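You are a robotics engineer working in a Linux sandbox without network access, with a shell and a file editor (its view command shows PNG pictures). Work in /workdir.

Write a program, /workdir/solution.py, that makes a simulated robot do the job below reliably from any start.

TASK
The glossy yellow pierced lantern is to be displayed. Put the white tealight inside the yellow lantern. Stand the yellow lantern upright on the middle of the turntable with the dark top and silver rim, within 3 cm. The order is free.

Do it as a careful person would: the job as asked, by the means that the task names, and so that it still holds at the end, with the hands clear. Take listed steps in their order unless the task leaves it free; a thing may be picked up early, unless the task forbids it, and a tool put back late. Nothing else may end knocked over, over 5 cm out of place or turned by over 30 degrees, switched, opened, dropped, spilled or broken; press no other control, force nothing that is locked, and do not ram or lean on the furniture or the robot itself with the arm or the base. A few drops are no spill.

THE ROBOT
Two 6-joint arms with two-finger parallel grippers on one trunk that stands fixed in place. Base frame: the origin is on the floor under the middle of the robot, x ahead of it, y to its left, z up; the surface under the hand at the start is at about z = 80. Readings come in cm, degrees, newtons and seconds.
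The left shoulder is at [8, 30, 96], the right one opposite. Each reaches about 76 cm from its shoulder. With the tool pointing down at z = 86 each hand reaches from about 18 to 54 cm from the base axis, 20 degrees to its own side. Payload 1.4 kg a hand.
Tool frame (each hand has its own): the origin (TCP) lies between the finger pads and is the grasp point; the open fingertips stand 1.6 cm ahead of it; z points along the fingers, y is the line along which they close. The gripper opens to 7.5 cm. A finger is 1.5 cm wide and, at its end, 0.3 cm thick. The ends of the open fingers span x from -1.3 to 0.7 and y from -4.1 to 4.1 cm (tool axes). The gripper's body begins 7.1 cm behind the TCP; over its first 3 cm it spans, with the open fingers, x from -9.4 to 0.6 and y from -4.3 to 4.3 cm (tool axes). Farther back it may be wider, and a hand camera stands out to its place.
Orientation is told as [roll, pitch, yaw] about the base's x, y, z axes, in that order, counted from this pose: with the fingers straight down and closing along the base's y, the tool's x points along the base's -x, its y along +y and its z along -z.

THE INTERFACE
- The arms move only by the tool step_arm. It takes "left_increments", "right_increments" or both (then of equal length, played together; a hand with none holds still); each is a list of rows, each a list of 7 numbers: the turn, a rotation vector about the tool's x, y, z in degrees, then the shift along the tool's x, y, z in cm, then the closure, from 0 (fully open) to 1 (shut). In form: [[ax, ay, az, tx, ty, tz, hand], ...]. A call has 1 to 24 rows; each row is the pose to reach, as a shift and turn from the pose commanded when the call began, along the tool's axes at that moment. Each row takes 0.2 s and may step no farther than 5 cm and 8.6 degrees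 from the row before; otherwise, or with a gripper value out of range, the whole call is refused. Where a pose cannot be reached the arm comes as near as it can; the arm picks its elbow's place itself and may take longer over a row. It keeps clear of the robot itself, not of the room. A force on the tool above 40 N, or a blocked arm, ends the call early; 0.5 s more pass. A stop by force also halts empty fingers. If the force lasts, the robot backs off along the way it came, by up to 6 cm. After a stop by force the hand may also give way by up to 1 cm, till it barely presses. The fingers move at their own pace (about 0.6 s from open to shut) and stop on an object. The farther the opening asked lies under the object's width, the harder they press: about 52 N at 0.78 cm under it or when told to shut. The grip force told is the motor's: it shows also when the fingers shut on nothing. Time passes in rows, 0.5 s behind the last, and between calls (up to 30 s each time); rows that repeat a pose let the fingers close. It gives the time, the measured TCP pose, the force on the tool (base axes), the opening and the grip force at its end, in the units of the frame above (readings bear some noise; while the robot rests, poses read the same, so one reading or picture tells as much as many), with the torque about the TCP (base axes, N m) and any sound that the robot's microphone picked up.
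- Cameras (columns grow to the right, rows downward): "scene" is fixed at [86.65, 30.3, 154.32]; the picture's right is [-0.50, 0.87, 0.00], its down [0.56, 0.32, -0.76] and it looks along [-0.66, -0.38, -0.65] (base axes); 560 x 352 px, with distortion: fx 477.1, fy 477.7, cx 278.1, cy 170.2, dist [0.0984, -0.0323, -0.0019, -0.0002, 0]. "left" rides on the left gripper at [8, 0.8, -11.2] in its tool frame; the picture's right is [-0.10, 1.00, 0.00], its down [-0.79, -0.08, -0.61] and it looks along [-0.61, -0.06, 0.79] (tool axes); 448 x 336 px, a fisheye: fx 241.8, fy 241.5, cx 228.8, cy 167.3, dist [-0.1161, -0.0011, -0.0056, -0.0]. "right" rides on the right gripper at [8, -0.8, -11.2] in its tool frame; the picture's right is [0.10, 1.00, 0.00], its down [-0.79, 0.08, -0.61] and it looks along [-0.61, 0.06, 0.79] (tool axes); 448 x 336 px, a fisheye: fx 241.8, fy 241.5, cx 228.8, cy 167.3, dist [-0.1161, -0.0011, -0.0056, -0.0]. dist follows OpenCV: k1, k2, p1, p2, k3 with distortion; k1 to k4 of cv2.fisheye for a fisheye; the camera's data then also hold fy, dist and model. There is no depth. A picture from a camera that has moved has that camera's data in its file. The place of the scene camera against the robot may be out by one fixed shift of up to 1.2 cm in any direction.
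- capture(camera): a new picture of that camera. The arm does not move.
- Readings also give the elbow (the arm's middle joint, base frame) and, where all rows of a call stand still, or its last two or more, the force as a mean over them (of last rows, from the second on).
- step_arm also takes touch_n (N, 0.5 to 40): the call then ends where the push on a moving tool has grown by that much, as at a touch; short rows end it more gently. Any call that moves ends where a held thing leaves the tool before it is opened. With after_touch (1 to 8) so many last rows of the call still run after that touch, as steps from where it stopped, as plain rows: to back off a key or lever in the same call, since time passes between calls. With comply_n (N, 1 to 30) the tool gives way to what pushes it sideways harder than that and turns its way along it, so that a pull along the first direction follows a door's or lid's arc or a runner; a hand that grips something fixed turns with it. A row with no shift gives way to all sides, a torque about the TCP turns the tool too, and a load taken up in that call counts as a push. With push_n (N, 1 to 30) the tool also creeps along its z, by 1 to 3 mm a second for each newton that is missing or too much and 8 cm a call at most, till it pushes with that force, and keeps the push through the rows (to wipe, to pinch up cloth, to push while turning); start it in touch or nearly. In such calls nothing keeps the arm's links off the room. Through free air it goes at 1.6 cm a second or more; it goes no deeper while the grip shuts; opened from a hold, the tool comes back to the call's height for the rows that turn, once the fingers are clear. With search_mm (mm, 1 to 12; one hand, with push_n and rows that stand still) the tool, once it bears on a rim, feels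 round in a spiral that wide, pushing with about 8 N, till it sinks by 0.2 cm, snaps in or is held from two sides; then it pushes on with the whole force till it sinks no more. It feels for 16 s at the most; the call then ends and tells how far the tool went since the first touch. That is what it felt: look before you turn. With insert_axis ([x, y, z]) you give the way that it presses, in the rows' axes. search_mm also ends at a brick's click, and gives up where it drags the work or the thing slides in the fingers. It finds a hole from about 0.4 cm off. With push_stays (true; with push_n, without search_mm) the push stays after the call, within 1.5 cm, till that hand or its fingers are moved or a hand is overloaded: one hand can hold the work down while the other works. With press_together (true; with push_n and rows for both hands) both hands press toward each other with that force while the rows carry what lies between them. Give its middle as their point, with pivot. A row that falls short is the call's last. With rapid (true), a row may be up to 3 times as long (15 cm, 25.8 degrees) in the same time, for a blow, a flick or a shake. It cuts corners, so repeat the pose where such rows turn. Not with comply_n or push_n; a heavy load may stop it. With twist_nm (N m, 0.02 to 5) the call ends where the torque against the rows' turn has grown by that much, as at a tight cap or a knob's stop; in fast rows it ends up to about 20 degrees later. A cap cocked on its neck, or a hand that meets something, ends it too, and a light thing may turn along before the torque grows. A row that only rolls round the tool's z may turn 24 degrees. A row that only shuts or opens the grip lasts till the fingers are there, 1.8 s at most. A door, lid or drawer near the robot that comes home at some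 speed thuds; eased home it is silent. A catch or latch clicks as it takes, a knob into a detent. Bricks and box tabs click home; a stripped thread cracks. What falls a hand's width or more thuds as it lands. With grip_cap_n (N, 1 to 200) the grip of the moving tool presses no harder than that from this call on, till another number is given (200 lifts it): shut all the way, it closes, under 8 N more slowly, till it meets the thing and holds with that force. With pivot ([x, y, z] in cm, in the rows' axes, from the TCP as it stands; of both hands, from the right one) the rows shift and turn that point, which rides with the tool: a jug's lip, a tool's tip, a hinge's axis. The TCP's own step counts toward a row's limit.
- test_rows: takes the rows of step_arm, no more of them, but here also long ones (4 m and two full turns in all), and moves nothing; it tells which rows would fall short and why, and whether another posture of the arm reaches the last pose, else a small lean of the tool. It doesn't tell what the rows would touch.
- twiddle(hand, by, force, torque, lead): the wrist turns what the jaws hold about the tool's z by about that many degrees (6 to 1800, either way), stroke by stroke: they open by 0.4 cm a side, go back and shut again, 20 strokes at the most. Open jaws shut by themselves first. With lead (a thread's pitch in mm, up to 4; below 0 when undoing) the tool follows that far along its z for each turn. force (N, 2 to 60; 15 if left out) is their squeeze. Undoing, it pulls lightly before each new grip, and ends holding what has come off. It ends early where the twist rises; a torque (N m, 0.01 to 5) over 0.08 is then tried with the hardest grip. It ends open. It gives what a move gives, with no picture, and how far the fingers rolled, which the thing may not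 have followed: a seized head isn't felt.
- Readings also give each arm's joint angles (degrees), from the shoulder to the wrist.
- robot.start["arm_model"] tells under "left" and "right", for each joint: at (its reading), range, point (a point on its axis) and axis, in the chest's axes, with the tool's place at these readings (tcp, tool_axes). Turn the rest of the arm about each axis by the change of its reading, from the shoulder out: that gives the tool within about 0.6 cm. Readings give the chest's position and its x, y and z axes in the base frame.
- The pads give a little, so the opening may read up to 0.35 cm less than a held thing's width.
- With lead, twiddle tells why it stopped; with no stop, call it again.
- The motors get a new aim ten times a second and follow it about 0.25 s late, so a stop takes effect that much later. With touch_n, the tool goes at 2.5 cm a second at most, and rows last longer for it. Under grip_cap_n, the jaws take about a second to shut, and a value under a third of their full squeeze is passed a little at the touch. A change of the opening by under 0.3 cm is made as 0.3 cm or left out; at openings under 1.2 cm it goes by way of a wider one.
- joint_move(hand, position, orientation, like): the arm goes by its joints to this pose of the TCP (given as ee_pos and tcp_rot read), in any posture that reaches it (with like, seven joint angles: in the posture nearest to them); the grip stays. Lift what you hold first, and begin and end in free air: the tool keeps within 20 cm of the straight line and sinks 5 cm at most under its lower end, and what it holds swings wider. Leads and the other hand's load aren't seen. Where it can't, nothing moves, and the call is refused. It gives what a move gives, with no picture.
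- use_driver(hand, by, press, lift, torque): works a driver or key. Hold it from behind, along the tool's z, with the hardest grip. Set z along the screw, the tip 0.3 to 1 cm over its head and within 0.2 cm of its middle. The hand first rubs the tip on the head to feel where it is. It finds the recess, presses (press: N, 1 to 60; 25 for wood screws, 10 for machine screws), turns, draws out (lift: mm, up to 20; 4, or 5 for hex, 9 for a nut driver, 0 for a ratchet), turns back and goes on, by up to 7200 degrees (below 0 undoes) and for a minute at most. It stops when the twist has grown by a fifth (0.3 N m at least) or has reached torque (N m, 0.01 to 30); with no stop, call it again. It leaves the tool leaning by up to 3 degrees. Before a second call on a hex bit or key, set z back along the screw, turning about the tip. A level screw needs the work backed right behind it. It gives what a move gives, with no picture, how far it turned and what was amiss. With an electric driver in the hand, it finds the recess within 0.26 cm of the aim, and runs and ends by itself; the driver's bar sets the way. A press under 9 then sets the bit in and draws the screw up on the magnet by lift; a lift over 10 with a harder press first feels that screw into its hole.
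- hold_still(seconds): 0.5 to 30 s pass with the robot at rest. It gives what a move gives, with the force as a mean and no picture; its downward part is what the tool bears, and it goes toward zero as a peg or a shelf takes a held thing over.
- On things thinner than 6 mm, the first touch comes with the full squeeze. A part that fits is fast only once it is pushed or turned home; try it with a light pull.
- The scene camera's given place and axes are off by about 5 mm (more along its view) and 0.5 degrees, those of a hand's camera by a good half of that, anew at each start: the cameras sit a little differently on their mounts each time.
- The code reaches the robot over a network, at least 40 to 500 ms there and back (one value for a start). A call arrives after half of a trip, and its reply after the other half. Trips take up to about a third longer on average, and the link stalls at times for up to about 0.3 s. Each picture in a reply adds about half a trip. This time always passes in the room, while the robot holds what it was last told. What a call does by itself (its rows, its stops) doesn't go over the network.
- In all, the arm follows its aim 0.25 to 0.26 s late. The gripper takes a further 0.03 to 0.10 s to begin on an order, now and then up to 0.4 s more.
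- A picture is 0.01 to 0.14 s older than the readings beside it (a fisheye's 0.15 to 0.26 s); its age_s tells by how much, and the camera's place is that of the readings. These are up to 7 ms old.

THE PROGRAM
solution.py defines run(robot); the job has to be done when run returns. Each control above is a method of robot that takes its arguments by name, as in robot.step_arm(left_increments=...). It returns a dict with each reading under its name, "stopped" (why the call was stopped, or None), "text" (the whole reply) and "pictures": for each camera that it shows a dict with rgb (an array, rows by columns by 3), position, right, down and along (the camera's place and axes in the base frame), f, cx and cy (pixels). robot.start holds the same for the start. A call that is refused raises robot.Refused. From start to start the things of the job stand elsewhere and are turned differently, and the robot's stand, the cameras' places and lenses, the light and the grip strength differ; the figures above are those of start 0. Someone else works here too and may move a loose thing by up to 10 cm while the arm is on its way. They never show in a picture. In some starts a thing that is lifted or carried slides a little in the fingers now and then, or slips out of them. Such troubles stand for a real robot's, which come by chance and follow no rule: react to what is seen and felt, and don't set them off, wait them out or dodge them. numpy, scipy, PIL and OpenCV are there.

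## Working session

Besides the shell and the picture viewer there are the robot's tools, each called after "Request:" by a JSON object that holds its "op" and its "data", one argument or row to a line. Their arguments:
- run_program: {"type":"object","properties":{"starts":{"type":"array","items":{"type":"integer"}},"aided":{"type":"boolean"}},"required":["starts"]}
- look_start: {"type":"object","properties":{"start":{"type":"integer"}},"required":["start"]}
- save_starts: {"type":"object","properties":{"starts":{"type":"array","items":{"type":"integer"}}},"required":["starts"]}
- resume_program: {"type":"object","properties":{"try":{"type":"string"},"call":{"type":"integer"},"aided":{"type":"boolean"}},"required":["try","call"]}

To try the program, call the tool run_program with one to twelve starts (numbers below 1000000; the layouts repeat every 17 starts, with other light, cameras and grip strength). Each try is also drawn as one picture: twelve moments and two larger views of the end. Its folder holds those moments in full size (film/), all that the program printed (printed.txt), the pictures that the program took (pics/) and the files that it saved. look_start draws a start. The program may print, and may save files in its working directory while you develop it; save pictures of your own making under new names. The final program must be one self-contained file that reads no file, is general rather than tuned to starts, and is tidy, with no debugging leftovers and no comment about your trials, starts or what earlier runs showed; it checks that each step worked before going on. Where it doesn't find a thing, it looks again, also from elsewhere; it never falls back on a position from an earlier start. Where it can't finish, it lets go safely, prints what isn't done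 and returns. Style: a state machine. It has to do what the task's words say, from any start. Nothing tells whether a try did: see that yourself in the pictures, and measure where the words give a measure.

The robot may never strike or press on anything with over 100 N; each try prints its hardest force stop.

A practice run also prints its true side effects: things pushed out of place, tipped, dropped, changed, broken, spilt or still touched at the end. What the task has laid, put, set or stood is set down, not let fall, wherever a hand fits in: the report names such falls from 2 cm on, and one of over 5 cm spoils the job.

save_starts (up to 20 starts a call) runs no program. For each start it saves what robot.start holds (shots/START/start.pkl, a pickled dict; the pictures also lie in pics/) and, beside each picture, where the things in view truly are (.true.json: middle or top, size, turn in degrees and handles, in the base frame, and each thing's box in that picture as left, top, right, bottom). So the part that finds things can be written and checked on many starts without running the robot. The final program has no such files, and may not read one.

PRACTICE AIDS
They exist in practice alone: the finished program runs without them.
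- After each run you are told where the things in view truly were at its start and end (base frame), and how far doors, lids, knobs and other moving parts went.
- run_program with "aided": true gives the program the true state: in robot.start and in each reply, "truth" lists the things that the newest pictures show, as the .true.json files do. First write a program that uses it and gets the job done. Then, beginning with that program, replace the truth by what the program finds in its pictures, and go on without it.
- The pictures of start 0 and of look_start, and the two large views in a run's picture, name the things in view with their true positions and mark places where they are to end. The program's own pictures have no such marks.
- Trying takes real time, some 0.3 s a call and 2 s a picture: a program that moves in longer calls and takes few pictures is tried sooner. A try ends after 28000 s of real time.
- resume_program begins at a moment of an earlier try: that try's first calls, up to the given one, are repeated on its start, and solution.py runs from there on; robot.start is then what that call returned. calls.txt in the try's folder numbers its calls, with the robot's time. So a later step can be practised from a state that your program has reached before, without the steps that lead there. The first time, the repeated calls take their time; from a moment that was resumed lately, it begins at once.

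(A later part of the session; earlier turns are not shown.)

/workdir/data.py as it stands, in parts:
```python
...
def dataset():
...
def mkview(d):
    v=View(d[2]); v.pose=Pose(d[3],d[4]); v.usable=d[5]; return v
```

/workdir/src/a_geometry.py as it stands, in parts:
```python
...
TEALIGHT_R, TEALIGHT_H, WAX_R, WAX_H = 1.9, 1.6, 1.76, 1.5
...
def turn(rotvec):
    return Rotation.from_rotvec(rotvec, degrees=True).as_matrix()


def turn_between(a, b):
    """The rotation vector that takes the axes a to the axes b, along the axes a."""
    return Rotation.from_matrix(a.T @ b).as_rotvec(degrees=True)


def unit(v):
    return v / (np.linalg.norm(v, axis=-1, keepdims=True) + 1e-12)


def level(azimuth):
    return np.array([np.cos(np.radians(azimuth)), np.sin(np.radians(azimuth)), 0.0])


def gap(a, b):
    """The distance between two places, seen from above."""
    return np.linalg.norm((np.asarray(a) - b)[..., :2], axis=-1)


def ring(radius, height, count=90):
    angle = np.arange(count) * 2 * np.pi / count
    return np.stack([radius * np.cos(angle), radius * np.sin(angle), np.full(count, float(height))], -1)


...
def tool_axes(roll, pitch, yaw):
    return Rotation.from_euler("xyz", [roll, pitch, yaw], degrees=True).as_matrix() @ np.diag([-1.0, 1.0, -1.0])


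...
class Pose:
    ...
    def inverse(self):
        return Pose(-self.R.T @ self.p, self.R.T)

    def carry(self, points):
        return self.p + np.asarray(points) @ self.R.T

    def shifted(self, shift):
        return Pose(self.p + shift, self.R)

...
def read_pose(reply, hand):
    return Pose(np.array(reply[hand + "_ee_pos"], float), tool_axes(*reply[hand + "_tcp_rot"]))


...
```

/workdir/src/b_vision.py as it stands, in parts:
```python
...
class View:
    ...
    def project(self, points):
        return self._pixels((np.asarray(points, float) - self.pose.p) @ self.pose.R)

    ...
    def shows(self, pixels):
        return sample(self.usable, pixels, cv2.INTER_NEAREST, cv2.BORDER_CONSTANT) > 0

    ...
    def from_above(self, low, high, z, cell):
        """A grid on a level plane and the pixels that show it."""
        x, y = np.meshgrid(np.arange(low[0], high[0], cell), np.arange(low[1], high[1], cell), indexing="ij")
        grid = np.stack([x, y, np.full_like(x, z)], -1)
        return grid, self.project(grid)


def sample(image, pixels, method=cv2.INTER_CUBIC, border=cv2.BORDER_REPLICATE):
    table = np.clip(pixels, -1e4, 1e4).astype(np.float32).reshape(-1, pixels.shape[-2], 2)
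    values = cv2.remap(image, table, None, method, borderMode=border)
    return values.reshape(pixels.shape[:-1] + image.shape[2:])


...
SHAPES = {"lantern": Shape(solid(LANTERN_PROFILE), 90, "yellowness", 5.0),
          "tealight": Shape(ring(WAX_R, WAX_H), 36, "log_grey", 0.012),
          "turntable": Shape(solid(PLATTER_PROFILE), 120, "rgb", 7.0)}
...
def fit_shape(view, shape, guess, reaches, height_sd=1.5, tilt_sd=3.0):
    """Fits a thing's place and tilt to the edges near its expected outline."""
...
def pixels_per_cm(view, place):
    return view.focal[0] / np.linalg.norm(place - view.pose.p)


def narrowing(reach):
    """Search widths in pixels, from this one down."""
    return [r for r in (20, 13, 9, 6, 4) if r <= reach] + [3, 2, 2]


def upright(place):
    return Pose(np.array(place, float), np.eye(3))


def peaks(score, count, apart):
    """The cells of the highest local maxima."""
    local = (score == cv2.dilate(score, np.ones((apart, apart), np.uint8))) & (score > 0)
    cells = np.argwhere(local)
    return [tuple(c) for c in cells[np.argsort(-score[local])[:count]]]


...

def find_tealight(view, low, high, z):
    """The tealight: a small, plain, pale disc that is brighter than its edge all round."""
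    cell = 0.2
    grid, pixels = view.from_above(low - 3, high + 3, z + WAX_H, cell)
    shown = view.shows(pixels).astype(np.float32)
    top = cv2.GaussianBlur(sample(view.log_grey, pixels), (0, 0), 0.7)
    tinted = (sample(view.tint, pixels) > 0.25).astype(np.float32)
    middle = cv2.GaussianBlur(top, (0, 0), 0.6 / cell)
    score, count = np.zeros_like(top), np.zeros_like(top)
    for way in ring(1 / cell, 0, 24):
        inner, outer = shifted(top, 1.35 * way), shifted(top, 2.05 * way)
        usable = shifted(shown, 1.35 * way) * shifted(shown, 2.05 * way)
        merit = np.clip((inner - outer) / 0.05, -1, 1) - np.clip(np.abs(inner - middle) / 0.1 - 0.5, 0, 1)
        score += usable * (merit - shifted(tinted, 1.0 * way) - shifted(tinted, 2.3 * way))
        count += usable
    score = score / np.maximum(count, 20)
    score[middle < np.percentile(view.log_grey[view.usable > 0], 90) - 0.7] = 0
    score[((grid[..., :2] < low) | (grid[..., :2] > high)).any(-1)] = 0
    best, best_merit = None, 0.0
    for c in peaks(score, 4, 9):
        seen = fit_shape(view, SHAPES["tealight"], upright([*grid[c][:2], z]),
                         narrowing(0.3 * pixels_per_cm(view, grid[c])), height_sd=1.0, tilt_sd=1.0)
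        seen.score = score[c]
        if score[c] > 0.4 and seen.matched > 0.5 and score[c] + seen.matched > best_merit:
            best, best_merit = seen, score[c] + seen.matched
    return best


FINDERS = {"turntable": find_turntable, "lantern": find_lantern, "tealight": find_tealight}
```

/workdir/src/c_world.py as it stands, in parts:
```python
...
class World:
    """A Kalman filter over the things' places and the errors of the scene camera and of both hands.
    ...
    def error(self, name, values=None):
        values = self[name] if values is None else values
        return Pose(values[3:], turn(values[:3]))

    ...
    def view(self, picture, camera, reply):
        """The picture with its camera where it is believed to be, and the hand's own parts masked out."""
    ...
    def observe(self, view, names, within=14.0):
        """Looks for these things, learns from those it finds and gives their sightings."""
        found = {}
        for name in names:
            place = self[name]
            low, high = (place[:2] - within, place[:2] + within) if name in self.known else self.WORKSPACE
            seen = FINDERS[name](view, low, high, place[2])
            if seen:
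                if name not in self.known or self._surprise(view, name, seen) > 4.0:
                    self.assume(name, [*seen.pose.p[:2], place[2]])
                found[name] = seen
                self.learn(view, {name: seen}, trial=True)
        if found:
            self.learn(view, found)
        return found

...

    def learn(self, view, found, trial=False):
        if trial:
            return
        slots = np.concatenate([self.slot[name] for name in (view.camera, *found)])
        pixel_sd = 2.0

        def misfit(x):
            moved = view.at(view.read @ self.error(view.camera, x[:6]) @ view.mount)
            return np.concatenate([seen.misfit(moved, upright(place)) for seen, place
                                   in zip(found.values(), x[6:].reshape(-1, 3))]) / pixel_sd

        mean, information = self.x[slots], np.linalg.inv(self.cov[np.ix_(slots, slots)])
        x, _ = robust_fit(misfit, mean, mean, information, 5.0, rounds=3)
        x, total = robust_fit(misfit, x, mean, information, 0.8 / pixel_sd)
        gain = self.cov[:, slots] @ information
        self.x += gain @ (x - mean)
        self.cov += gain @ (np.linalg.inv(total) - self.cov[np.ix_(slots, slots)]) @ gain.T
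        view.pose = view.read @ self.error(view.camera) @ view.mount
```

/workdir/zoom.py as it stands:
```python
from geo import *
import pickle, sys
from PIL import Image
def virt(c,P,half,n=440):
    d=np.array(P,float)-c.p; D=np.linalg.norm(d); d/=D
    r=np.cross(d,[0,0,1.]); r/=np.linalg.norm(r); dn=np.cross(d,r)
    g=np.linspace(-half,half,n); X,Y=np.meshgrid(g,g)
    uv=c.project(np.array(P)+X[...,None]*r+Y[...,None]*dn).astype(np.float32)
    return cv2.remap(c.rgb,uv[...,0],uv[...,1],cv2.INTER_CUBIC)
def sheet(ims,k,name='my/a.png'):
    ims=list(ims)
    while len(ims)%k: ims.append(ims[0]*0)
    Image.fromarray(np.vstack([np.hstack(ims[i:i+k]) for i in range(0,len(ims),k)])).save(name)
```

View /workdir/my/a.png

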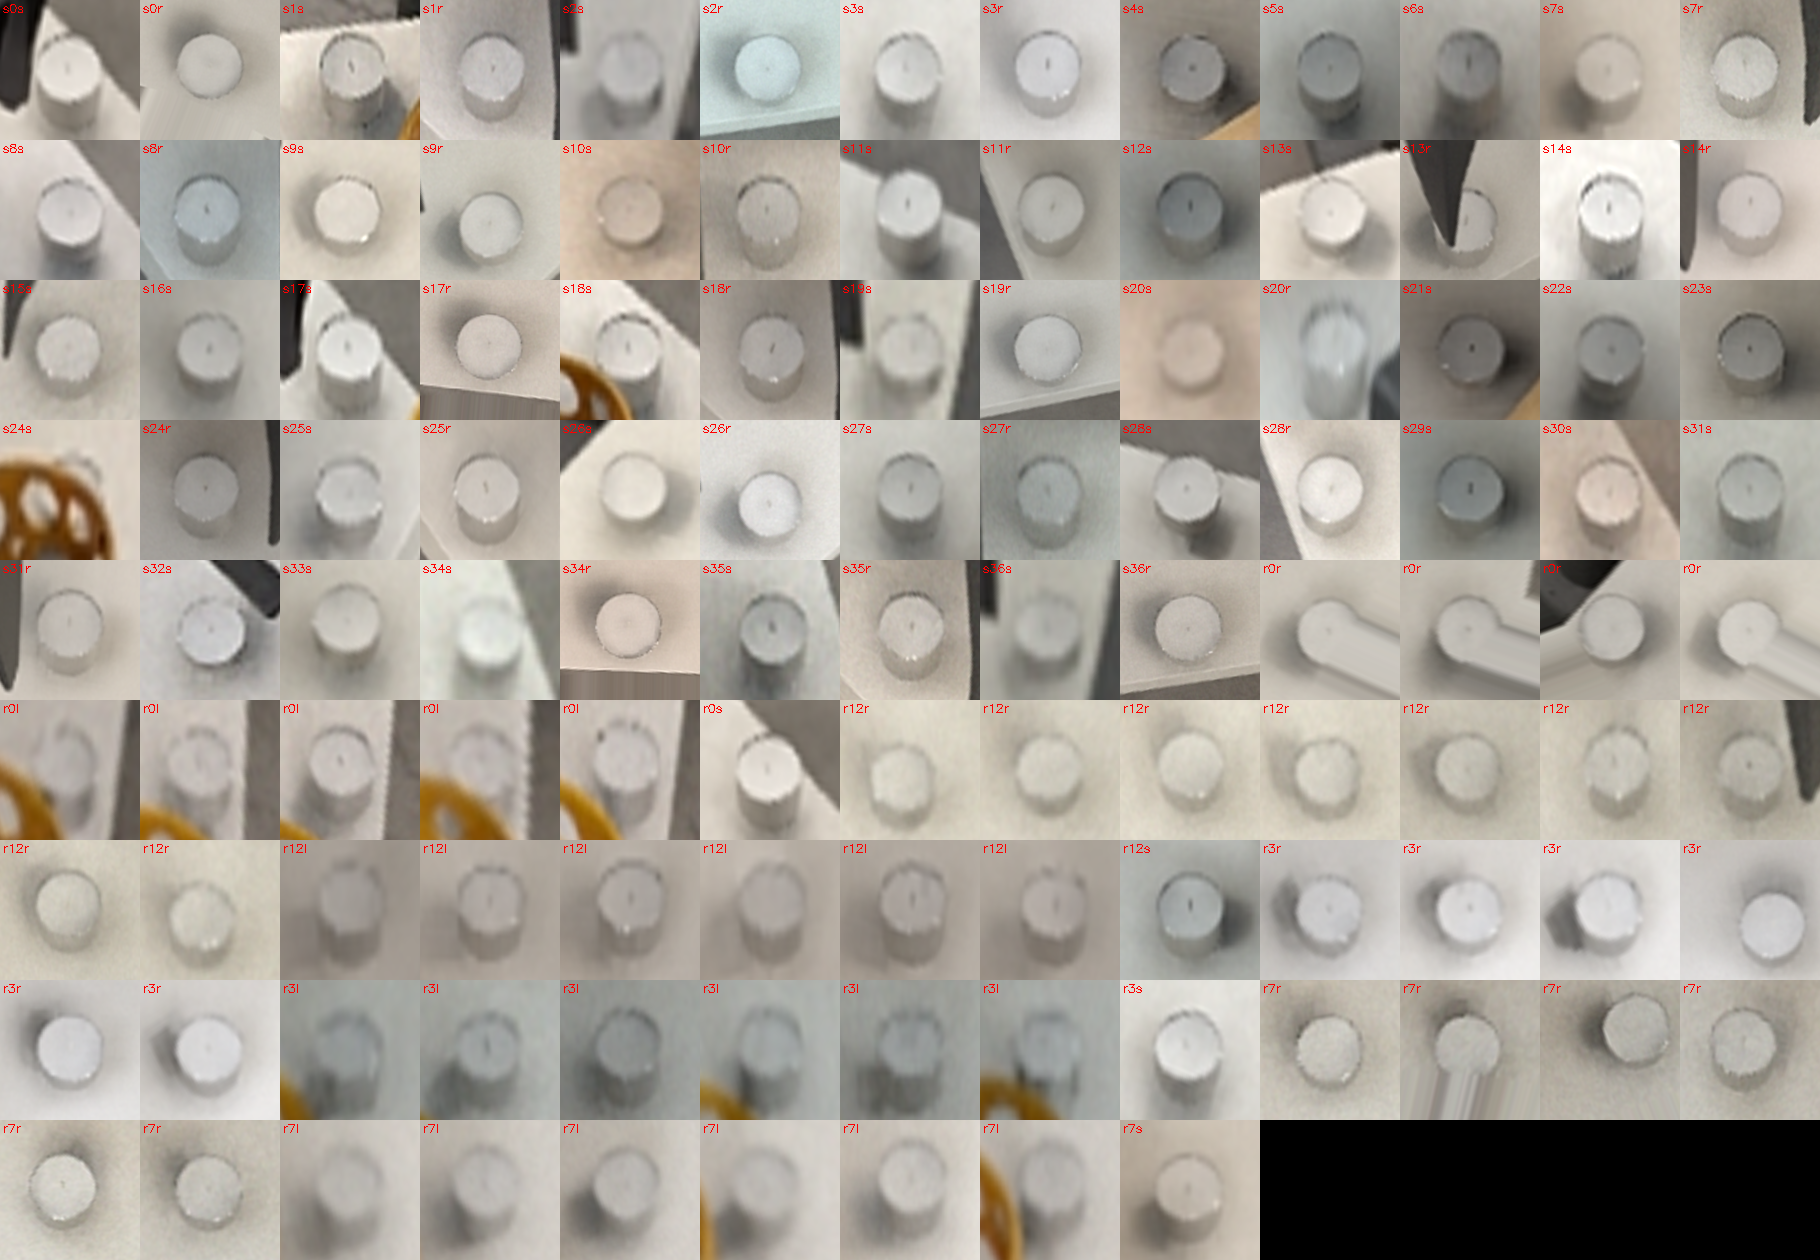

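```bash
cd /workdir; cat > t3.py <<'EOF'
from data import *
def scoremap(view,low,high,z,par):
    cell=0.2
    grid, pixels = view.from_above(low - 3, high + 3, z + WAX_H, cell)
    shown = view.shows(pixels).astype(np.float32)
    top = cv2.GaussianBlur(sample(view.log_grey, pixels), (0, 0), par['blur'])
    tinted = (sample(view.tint, pixels) > par['tint']).astype(np.float32)
    middle = cv2.GaussianBlur(top, (0, 0), 0.6 / cell)
    score, count = np.zeros_like(top), np.zeros_like(top)
    for way in ring(1 / cell, 0, 24):
        core, inner = shifted(top, par['r0'] * way), shifted(top, par['r1'] * way)
        edge=np.minimum(shifted(top, par['r2'] * way),shifted(top, par['r3'] * way))
        usable = shifted(shown, par['r1'] * way) * shifted(shown, par['r3'] * way)
        merit = np.clip((inner - edge - par['k']*np.abs(core-inner)) / par['c'], -1, 1) - np.clip(np.abs(inner - middle) / 0.1 - 0.5, 0, 1)
        score += usable * (merit - shifted(tinted, 1.0 * way) - shifted(tinted, 2.3 * way))
        count += usable
    score = score / np.maximum(count, 20)
    score[middle < np.percentile(view.log_grey[view.usable > 0], 90) - 1.0] = 0
    return grid,score
V=[(d,mkview(d)) for d in dataset()]
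base=dict(blur=.5,tint=.3,r0=.95,r1=1.45,r2=1.85,r3=2.05,k=1.5,c=.05)
for ch in [{},{'k':1},{'k':2.5},{'c':.035},{'c':.08},{'r1':1.35,'r0':.8},{'r1':1.55,'r0':1.1},{'r3':2.2,'r2':1.9},{'blur':.3}]:
    par={**base,**ch}; pos=[];neg=[]
    for d,v in V:
        if d[1]=='left': continue
        grid,sc=scoremap(v,np.array([25,-55.]),np.array([72,20.]),80,par)
        g=gap(grid,d[6]['tealight']); c=d[6]['tealight']
        if v.shows(v.project(c+ring(2,1.5,12))).all() and d[0]!='s24': pos.append((sc[g<2].max(),d[0]+d[1][0]))
        k=np.unravel_index(np.where(g>2.5,sc,-1).argmax(),sc.shape); neg.append((sc[k],d[0]+d[1][0],(grid[k]-d[6]['turntable'])[:2].round()))
    pos.sort(); neg.sort(key=lambda a:-a[0])
    print(ch,'pos',[f'{a:.2f} {b}' for a,b in pos[:5]],'med %.2f'%pos[len(pos)//2][0],'neg',[f'{a:.2f} {b} {c}' for a,b,c in neg[:3]])
EOF
time python3 t3.py
```

```text
{} pos ['-0.01 s6s', '0.48 s36s', '0.53 s34s', '0.54 r12r', '0.54 s27s'] med 0.87 neg ['0.89 s19s [ -9. -67.]', '0.80 s13s [-14.  -2.]', '0.79 s17s [ -8. -66.]']
{'k': 1} pos ['0.13 s6s', '0.59 s36s', '0.62 s34s', '0.63 s27s', '0.66 s22s'] med 0.92 neg ['0.90 s19s [ -9. -67.]', '0.81 s13s [-14.  -2.]', '0.79 s17s [ -8. -66.]']
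{'k': 2.5} pos ['-0.25 s6s', '0.19 s27s', '0.19 r12r', '0.20 s36s', '0.21 s20r'] med 0.74 neg ['0.89 s19s [ -9. -67.]', '0.75 s17s [ -8. -66.]', '0.68 s16s [-24.   4.]']
{'c': 0.035} pos ['-0.02 s6s', '0.48 s36s', '0.52 s34s', '0.56 s27s', '0.61 r12r'] med 0.91 neg ['0.91 s19s [ -9. -67.]', '0.81 s17s [ -8. -66.]', '0.81 s13s [-14.  -2.]']
{'c': 0.08} pos ['0.00 s6s', '0.45 s36s', '0.46 s27s', '0.49 s2s', '0.49 s34s'] med 0.82 neg ['0.85 s19s [ -9. -67.]', '0.79 s13s [-14.  -2.]', '0.76 s17s [ -8. -65.]']
{'r1': 1.35, 'r0': 0.8} pos ['0.08 s6s', '0.64 s1s', '0.66 s34s', '0.67 s36s', '0.69 s35s'] med 0.95 neg ['0.94 s13s [-14.  -2.]', '0.90 s19s [ -9. -67.]', '0.78 s17s [ -8. -66.]']
{'r1': 1.55, 'r0': 1.1} pos ['-0.43 s6s', '-0.02 s27s', '-0.01 s22s', '0.04 s31s', '0.05 s18s'] med 0.64 neg ['0.84 s19s [ -9. -67.]', '0.76 s17s [ -8. -66.]', '0.57 s27s [-25.   5.]']
{'r3': 2.2, 'r2': 1.9} pos ['-0.07 s6s', '0.47 s36s', '0.51 s27s', '0.53 r12r', '0.55 s22s'] med 0.86 neg ['0.87 s17s [ -8. -66.]', '0.86 s19s [ -9. -67.]', '0.81 s13s [-14.  -2.]']
{'blur': 0.3} pos ['0.07 s6s', '0.52 s36s', '0.56 s34s', '0.61 s27s', '0.63 r12r'] med 0.92 neg ['0.88 s19s [ -9. -67.]', '0.82 s13s [-14.  -2.]', '0.74 s17s [ -8. -66.]']
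real	1m3.991s
user	1m39.011s
sys	0m9.728s
```

```bash
cd /workdir; cat > t3.py <<'EOF'
from data import *
def scoremap(view,low,high,z,par):
    cell=0.2
    grid, pixels = view.from_above(low - 3, high + 3, z + WAX_H, cell)
    shown = view.shows(pixels).astype(np.float32)
    top = cv2.GaussianBlur(sample(view.log_grey, pixels), (0, 0), par['blur'])
    tinted = (sample(view.tint, pixels) > par['tint']).astype(np.float32)
    middle = cv2.GaussianBlur(top, (0, 0), 0.6 / cell)
    score, count = np.zeros_like(top), np.zeros_like(top)
    for way in ring(1 / cell, 0, 24):
        core, inner = shifted(top, par['r0'] * way), shifted(top, par['r1'] * way)
        edge=np.minimum(shifted(top, par['r2'] * way),shifted(top, par['r3'] * way))
        usable = shifted(shown, par['r1'] * way) * shifted(shown, par['r3'] * way)
        out=shifted(top, 2.7 * way)
        merit = np.clip((inner - edge - par['k']*np.abs(core-inner)) / par['c'], -1, 1) - par['u']*np.clip(np.abs(inner - middle) / 0.1 - 0.5, 0, 1) - par['o']*np.clip(np.abs(out-middle)/par['od']-1,0,1)
        score += usable * (merit - shifted(tinted, 1.0 * way) - shifted(tinted, 2.3 * way))
        count += usable
    score = score / np.maximum(count, 20)
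    score[middle < np.percentile(view.log_grey[view.usable > 0], 90) - 1.0] = 0
    return grid,score
V=[(d,mkview(d)) for d in dataset()]
base=dict(blur=.3,tint=.3,r0=.8,r1=1.35,r2=1.8,r3=2.05,k=1.5,c=.05,o=1,od=.3,u=1)
for ch in [{},{'u':0},{'k':2.2,'u':0},{'od':.22},{'r1':1.25,'r0':.7,'k':2},{'c':.08}]:
    par={**base,**ch}; pos={'scene':[],'right':[]};neg={'scene':[],'right':[]}
    for d,v in V:
        if d[1]=='left': continue
        grid,sc=scoremap(v,np.array([25,-55.]),np.array([72,20.]),80,par)
        g=gap(grid,d[6]['tealight']); c=d[6]['tealight']
        if v.shows(v.project(c+ring(2,1.5,12))).all() and d[0]!='s24': pos[d[1]].append((sc[g<2.5].max(),d[0]))
        k=np.unravel_index(np.where(g>2.5,sc,-1).argmax(),sc.shape); neg[d[1]].append((sc[k],d[0],(grid[k]-d[6]['turntable'])[:2].round()))
    print(ch)
    for c in pos:
        pos[c].sort(); neg[c].sort(key=lambda a:-a[0])
        print('  ',c,'pos',*[f'{a:.2f} {b},' for a,b in pos[c][:5]],'med %.2f'%pos[c][len(pos[c])//2][0],'neg',*[f'{a:.2f} {b} {c},' for a,b,c in neg[c][:3]])
EOF
time python3 t3.py
```

```text
{}
   scene pos 0.07 s6, 0.37 s11, 0.38 s0, 0.50 s18, 0.53 s28, med 0.75 neg 0.60 s12 [-31. -29.], 0.57 s4 [-23. -14.], 0.57 s5 [-26.  -2.],
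   right pos 0.76 r12, 0.79 r3, 0.83 s20, 0.84 r12, 0.86 r7, med 0.98 neg 0.66 r12 [-29. -37.], 0.62 s18 [-22. -39.], 0.58 s14 [-21. -39.],
{'u': 0}
   scene pos 0.19 s6, 0.38 s11, 0.38 s0, 0.50 s18, 0.56 s28, med 0.79 neg 0.64 s5 [-26.  -2.], 0.60 s12 [-31. -29.], 0.60 s14 [  6. -11.],
   right pos 0.76 r12, 0.79 r3, 0.84 r12, 0.85 s20, 0.86 r7, med 0.99 neg 0.73 r7 [-1.  0.], 0.66 r12 [-29. -37.], 0.62 s18 [-22. -39.],
{'k': 2.2, 'u': 0}
   scene pos -0.00 s6, 0.33 s11, 0.38 s0, 0.43 s34, 0.44 s1, med 0.71 neg 0.56 s14 [  6. -11.], 0.51 s4 [-23. -14.], 0.49 s5 [-26.  -2.],
   right pos 0.67 r12, 0.68 s20, 0.70 r12, 0.78 r12, 0.78 r3, med 0.96 neg 0.58 r12 [-29. -37.], 0.54 s18 [-22. -39.], 0.51 s14 [-25. -39.],
{'od': 0.22}
   scene pos -0.04 s6, 0.30 s0, 0.31 s11, 0.39 s28, 0.40 s34, med 0.67 neg 0.57 s4 [-23. -14.], 0.51 s2 [-27. -30.], 0.50 s36 [-25. -32.],
   right pos 0.73 r12, 0.75 r3, 0.78 r7, 0.79 s20, 0.80 r3, med 0.96 neg 0.62 s18 [-22. -39.], 0.58 r12 [-29. -37.], 0.56 s14 [-21. -39.],
{'r1': 1.25, 'r0': 0.7, 'k': 2}
   scene pos 0.09 s6, 0.37 s11, 0.38 s0, 0.40 s1, 0.48 s18, med 0.76 neg 0.62 s5 [-26.  -2.], 0.60 s12 [-31. -29.], 0.59 s20 [-14. -70.],
   right pos 0.77 r12, 0.79 r3, 0.82 r12, 0.88 r3, 0.89 r7, med 0.99 neg 0.65 s18 [-22. -39.], 0.63 r12 [-29. -37.], 0.60 s14 [-21. -39.],
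{'c': 0.08}
   scene pos 0.08 s6, 0.35 s11, 0.38 s0, 0.46 s18, 0.49 s34, med 0.70 neg 0.52 s12 [-31. -29.], 0.51 s5 [-26.  -2.], 0.47 s2 [-30. -25.],
   right pos 0.73 r12, 0.76 r12, 0.77 r3, 0.78 s20, 0.84 r7, med 0.95 neg 0.52 s14 [-25. -39.], 0.51 s18 [-22. -39.], 0.48 r12 [-29. -37.],
real	0m48.174s
user	1m14.741s
sys	0m6.883s
```

```bash
cd /workdir; python3 - <<'EOF'
import re
s=open('src/b_vision.py').read()
a=s.index('def find_tealight'); b=s.index('FINDERS =')
s=s[:a]+'''def find_tealight(view, low, high, z):
    """The tealight: a small, plain, pale disc with a sharp dark outline, on a ground of its own shade."""
    cell = 0.2
    grid, pixels = view.from_above(low - 3, high + 3, z + WAX_H, cell)
    shown = view.shows(pixels).astype(np.float32)
    top = sample(view.log_grey, pixels)
    tinted = (sample(view.tint, pixels) > 0.3).astype(np.float32)
    middle = cv2.GaussianBlur(top, (0, 0), 0.6 / cell)
    score, count = np.zeros_like(top), np.zeros_like(top)
    for way in ring(1 / cell, 0, 24):
        core, wax, near, far, ground = (shifted(top, r * way) for r in (0.8, 1.35, 1.8, 2.05, 2.7))
        usable = shifted(shown, 1.35 * way) * shifted(shown, 2.05 * way)
        sharp = np.clip((wax - np.minimum(near, far) - 1.5 * np.abs(core - wax)) / 0.07, -1, 1)
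        uneven = np.clip(np.abs(wax - middle) / 0.1 - 0.5, 0, 1)
        alien = 0.7 * np.clip(np.abs(ground - middle) / 0.3 - 1, 0, 1) * shifted(shown, 2.7 * way)
        score += usable * (sharp - uneven - alien - shifted(tinted, way) - shifted(tinted, 2.3 * way))
        count += usable
    score = score / np.maximum(count, 20)
    score[middle < np.percentile(view.log_grey[view.usable > 0], 90) - 1.0] = 0
    score[((grid[..., :2] < low) | (grid[..., :2] > high)).any(-1)] = 0
    best, best_merit = None, 1.3
    for c in peaks(score, 4, 9):
        seen = fit_shape(view, SHAPES["tealight"], upright([*grid[c][:2], z]),
                         narrowing(0.3 * pixels_per_cm(view, grid[c])), height_sd=1.0, tilt_sd=1.0)
        seen.score = score[c]
        if score[c] > 0.5 and score[c] + seen.matched > best_merit:
            best, best_merit = seen, score[c] + seen.matched
    return best


'''+s[b:]
open('src/b_vision.py','w').write(s)
s=open('src/c_world.py').read()
s=s.replace("                self.learn(view, {name: seen}, trial=True)\n","").replace("found, trial=False):\n        if trial:\n            return\n","found):\n")
open('src/c_world.py','w').write(s)
EOF
cat > src/d_arm.py <<'EOF'
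# ---------------------------------------------------------------- the arms

SHOULDER = {"right": np.array([6.0, -30.0, 96.0]), "left": np.array([6.0, 30.0, 96.0])}
JOINT_RANGE = np.array([[-148, 148], [-88, 118], [24, 175], [-88, 88], [2, 178], [-118, 118]], float)
UPPER_ARM, FOREARM, WRIST_LINK, WRIST_TO_TCP = 26.39, 25.23, 7.39, np.array([4.39, 0.0, 16.64])


def aim(azimuth, tilt):
    """Tool axes with the fingers tilted from straight down toward this azimuth, closing level."""
    return tool_axes(0, -tilt, azimuth)


def bearing(hand, place):
    return np.degrees(np.arctan2(*(place - SHOULDER[hand])[1::-1]))


def joint_room(hand, pose):
    """How far, in degrees, the joints stay from their ends at this pose; below 0 it is out of reach."""
    wrist = pose.carry(-WRIST_TO_TCP)
    swing = bearing(hand, wrist)
    plane = turn(swing * UP).T
    wrist, axes = plane @ (wrist - SHOULDER[hand]), plane @ pose.R
    link = unit(axes[:, 2] * [1, 0, 1])
    out, _, up = wrist - WRIST_LINK * link - [2.0, 0, 0]
    cosine = (out ** 2 + up ** 2 - UPPER_ARM ** 2 - FOREARM ** 2) / (2 * UPPER_ARM * FOREARM)
    if abs(cosine) > 1:
        return -10 - 100 * (abs(cosine) - 1)
    bend = np.arccos(cosine)
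    shoulder = np.degrees(np.arctan2(out, up) - np.arctan2(FOREARM * np.sin(bend), UPPER_ARM + FOREARM * cosine))
    elbow = np.degrees(bend) + 13.77
    pitch = np.degrees(np.arctan2(link[0], link[2])) % 360 - shoulder - elbow
    yaw = np.degrees(np.arccos(np.clip(axes[1, 2], -1, 1)))
    yaw_axis = np.cross([0, 1, 0], link)
    roll = np.degrees(np.arctan2(np.cross(yaw_axis, axes[:, 0]) @ axes[:, 2], yaw_axis @ axes[:, 0]))
    joints = np.array([swing, shoulder, elbow, pitch, yaw, roll])
    return min((joints - JOINT_RANGE[:, 0]).min(), (JOINT_RANGE[:, 1] - joints).min())


EOF
cat > devrec.py <<'EOF'

# ================= development recorder
import pickle as _pk
np.set_printoptions(precision=2, suppress=True, linewidth=200)
_out = open('dev.txt', 'w')
def dbg(*a):
    print(*a, file=_out); _out.flush()
def _truth(r):
    return ' '.join(f"{t['name'].split()[-1][:3]}{t['centre']}/{t.get('tilt')}" for t in r.get('truth', []) if t['name'] in ('tealight', 'pierced lantern'))
class Rec:
    def __init__(s, robot):
        s._r = robot; s.start = robot.start; s.Refused = robot.Refused; s.log = [('start', robot.start, robot.start)]; s.last = robot.start; s.n = 0
    def __getattr__(s, name):
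        f = getattr(s._r, name)
        def call(**kw):
            r = f(**kw); s.n += 1
            if name == 'capture':
                s.log.append(('cap ' + kw['camera'], r, s.last)); dbg(s.n, 'capture', kw['camera'], 'log', len(s.log) - 1, _truth(r))
            else:
                if 'left_ee_pos' in r: s.last = r
                s.log.append((name, r, kw))
                extra = [l for l in r['text'].split('\n') if not l.startswith(('t:', 'left_', 'right_', 'chest', 'left joints', 'right joints'))]
                for h in [h for h in ('left', 'right') if h + '_increments' in kw or kw.get('hand') == h] or ['right']:
                    rows = kw.get(h + '_increments', [[0] * 7])
                    dbg(s.n, h[0], len(rows), np.array(rows[-1][3:]), {k: v for k, v in kw.items() if 'incr' not in k} or '', '->', r.get(h + '_ee_pos'), r.get(h + '_tcp_rot'), 'F', r.get(h + '_force'), 'w', r.get(h + '_gripper_width'), r.get(h + '_grip_force'), r['stopped'] or '', extra or '', 't', r.get('t'), _truth(r))
            return r
        return call
_run = run
def run(robot):
    rec = Rec(robot)
    try:
        _run(rec)
    finally:
        _pk.dump(rec.log, open('log.pkl', 'wb'))
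EOF
cat > explib.py <<'EOF'
class X:
    def __init__(s, robot):
        s.r = robot; s.rep = robot.start; s.w = World(robot.start); s.grip = {'left': 0., 'right': 0.}
    def pose(s, h): return read_pose(s.rep, h) @ s.w.error(h)
    def go(s, h, target, step=3., astep=6., hold=0, grip=None, **kw):
        if grip is not None: s.grip[h] = grip
        while True:
            a = read_pose(s.rep, h); b = target @ s.w.error(h).inverse()
            d = a.R.T @ (b.p - a.p); w = turn_between(a.R, b.R)
            n = int(max(1, np.ceil(np.linalg.norm(d)/step), np.ceil(np.linalg.norm(w)/astep))); m = min(n, 24-hold)
            rows = [[*map(float, w*k/n), *map(float, d*k/n), s.grip[h]] for k in range(1, m+1)]
            s.rep = s.r.step_arm(**{h+'_increments': rows + [rows[-1]]*hold}, **kw)
            dbg('     miss', s.pose(h).p - target.p, turn_between(target.R, s.pose(h).R))
            if m == n or s.rep['stopped'] or 'out of reach' in s.rep['text']: return s.rep
    def rel(s, h, d, n=1, hold=0, grip=None, **kw):
        if grip is not None: s.grip[h] = grip
        e = s.pose(h).R.T @ np.array(d, float)
        rows = [[0., 0., 0., *map(float, e*k/n), s.grip[h]] for k in range(1, n+1)]
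        s.rep = s.r.step_arm(**{h+'_increments': rows + [rows[-1]]*hold}, **kw)
    def look(s, c, names=FINDERS):
        v = s.w.view(s.r.capture(camera=c)['pictures'][c], c, s.rep); f = s.w.observe(v, names)
        dbg('     saw', *[f"{n} {s.w[n]} {f[n].matched:.2f}/{f[n].in_view:.2f} fit {f[n].pose.p};" for n in f], 'err', s.w[c]); return v, f
    def survey(s):
        s.w.observe(s.w.view(s.rep['pictures']['scene'], 'scene', s.rep), ['turntable', 'lantern'])
        for h in HANDS:
            p = s.pose(h).p; s.go(h, Pose(np.array([p[0], p[1], 102.]), aim(bearing(h, p), 12)))
        L = s.w['lantern']; p = np.array([L[0]-10, -24, 106.])
        s.go('right', Pose(p, aim(10, 20))); s.look('right')
EOF
cat > exp2.py <<'EOF'
def run(robot):
    x = X(robot); w = x.w; h = 'right'; x.survey()
    tilt = 20
    t = w['tealight']; az = bearing(h, t); R = aim(az, tilt)
    G = lambda dz: Pose(w['tealight'] - 0.3*level(az) + [0, 0, 2.35+dz], R)
    x.go(h, G(9)); x.look(h)
    x.go(h, G(3.5)); x.go(h, G(3.5)); x.look(h)
    x.go(h, G(1.5), step=1); x.go(h, G(0.5), step=1); x.go(h, G(0), step=1); x.look(h)
    x.rel(h, [0, 0, 0], hold=6, grip=1., grip_cap_n=15); x.look(h, [])
    x.rel(h, [0, 0, 3], n=3); x.look(h, [])
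    x.go(h, G(14))
    az2 = bearing(h, w['lantern']); R2 = aim(az2, tilt)
    I = lambda z: Pose(w['lantern'] - 0.2*level(az2) + [0, 0, z], R2)
    x.go(h, I(15)); x.look(h, ['lantern', 'turntable'])
    x.go(h, I(12.5)); x.go(h, I(12.5)); x.look(h, ['lantern'])
    for z in (10.5, 8.5, 7.5, 6.7, 6, 5.4, 4.8, 4.2, 3.6, 3.0):
        x.go(h, I(z), step=.5, hold=2)
        if z in (8.5, 6, 4.8): x.look(h, ['lantern']); x.look('scene', [])
        if x.rep['right_force'][2] > 15 or x.pose(h).p[2] - I(z).p[2] > .9: break
    x.look(h, ['lantern']); x.look('scene', [])
    x.rel(h, [0, 0, .5], hold=1)
    x.rel(h, [0, 0, 0], hold=3, grip=1-(x.rep['right_gripper_width']+.6)/7.5); x.look(h, [])
    x.rel(h, [0, 0, 10], n=6); x.look(h, ['lantern'])
    x.go(h, Pose(w['lantern'] + 4*level(az2) + [0, 0, 17], aim(az2, 5))); x.look(h, ['lantern'])
EOF
cat src/[a-d]_*.py explib.py exp2.py devrec.py > solution.py
```

```text
(no output)
```

Request:
{"op": "run_program", "data": {
  "starts": [3],
  "aided": true
}}

```text
start 3: the program ran to its end; ended at 52 s after 46 calls; force stops 0; side effects: lantern is still touched; picture: runs/005_start3/film.png
truly, at the start (base frame, cm): tealight middle [47.9, -28.5, 80.8], turned -33.0 degrees; pierced lantern middle [46.1, -11.1, 84.5], turned -131.0 degrees; top of the turntable top [52.0, 15.0, 92.5], turned -90.0 degrees; turntable platter middle [52.0, 15.0, 91.9], turned to -0.0 degrees (shut 0.0, open 90.0); turntable base middle [52.0, 15.0, 85.1], turned -90.0 degrees; rolling pin middle [63.5, -19.0, 82.8], turned -90.0 degrees; bisque test tile middle [62.0, -47.0, 80.4], turned -90.0 degrees; stirring stick middle [40.0, -61.0, 80.2], turned -92.0 degrees; liner brush middle [48.3, -61.0, 80.5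], turned -89.0 degrees; mop brush middle [45.0, -61.0, 80.5], turned -92.0 degrees; bisque test tile middle [62.0, -57.0, 80.4], turned -90.0 degrees; round brush middle [51.6, -61.0, 80.5], turned -86.0 degrees; cut-out clay disc middle [73.0, -18.0, 80.9], turned -90.0 degrees; cut-out clay disc middle [75.0, -20.0, 80.9], turned -90.0 degrees; pierced leather-hard cup middle [77.0, -35.0, 84.5], turned -50.0 degrees; scrap dish middle [75.0, -18.0, 81.8], turned -90.0 degrees
truly, at the end (base frame, cm): tealight middle [49.3, -9.6, 91.5], turned -17.0 degrees; pierced lantern middle [49.0, -9.6, 94.6], turned -132.0 degrees; top of the turntable top [52.0, 15.0, 92.5], turned -90.0 degrees; rolling pin middle [63.5, -19.0, 82.8], turned -90.0 degrees; turntable platter middle [52.0, 15.0, 91.9], turned to -0.0 degrees (shut 0.0, open 90.0); turntable base middle [52.0, 15.0, 85.1], turned -90.0 degrees; cut-out clay disc middle [73.0, -18.0, 80.9], turned -90.0 degrees; cut-out clay disc middle [75.0, -16.0, 80.9], turned -90.0 degrees; scrap dish middle [75.0, -18.0, 81.8], turned -90.0 degrees; cut-out clay disc middle [75.0, -20.0, 80.9], turned -90.0 degrees; small ball of soft clay middle [71.0, 9.5, 83.1]; cut-out clay disc middle [77.0, -18.0, 80.9], turned -90.0 degrees; clay board middle [70.5, 15.0, 80.6], turned -88.0 degrees; pierced leather-hard cup middle [77.0, -35.0, 84.5], turned -50.0 degrees; bisque test tile middle [62.0, -47.0, 80.4], turned -90.0 degrees
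truly, parts that move: turntable platter turns from 0 (shut) to 90 (open) degrees: -0 at the start, -0 to -0 on the way, -0 at the end
```

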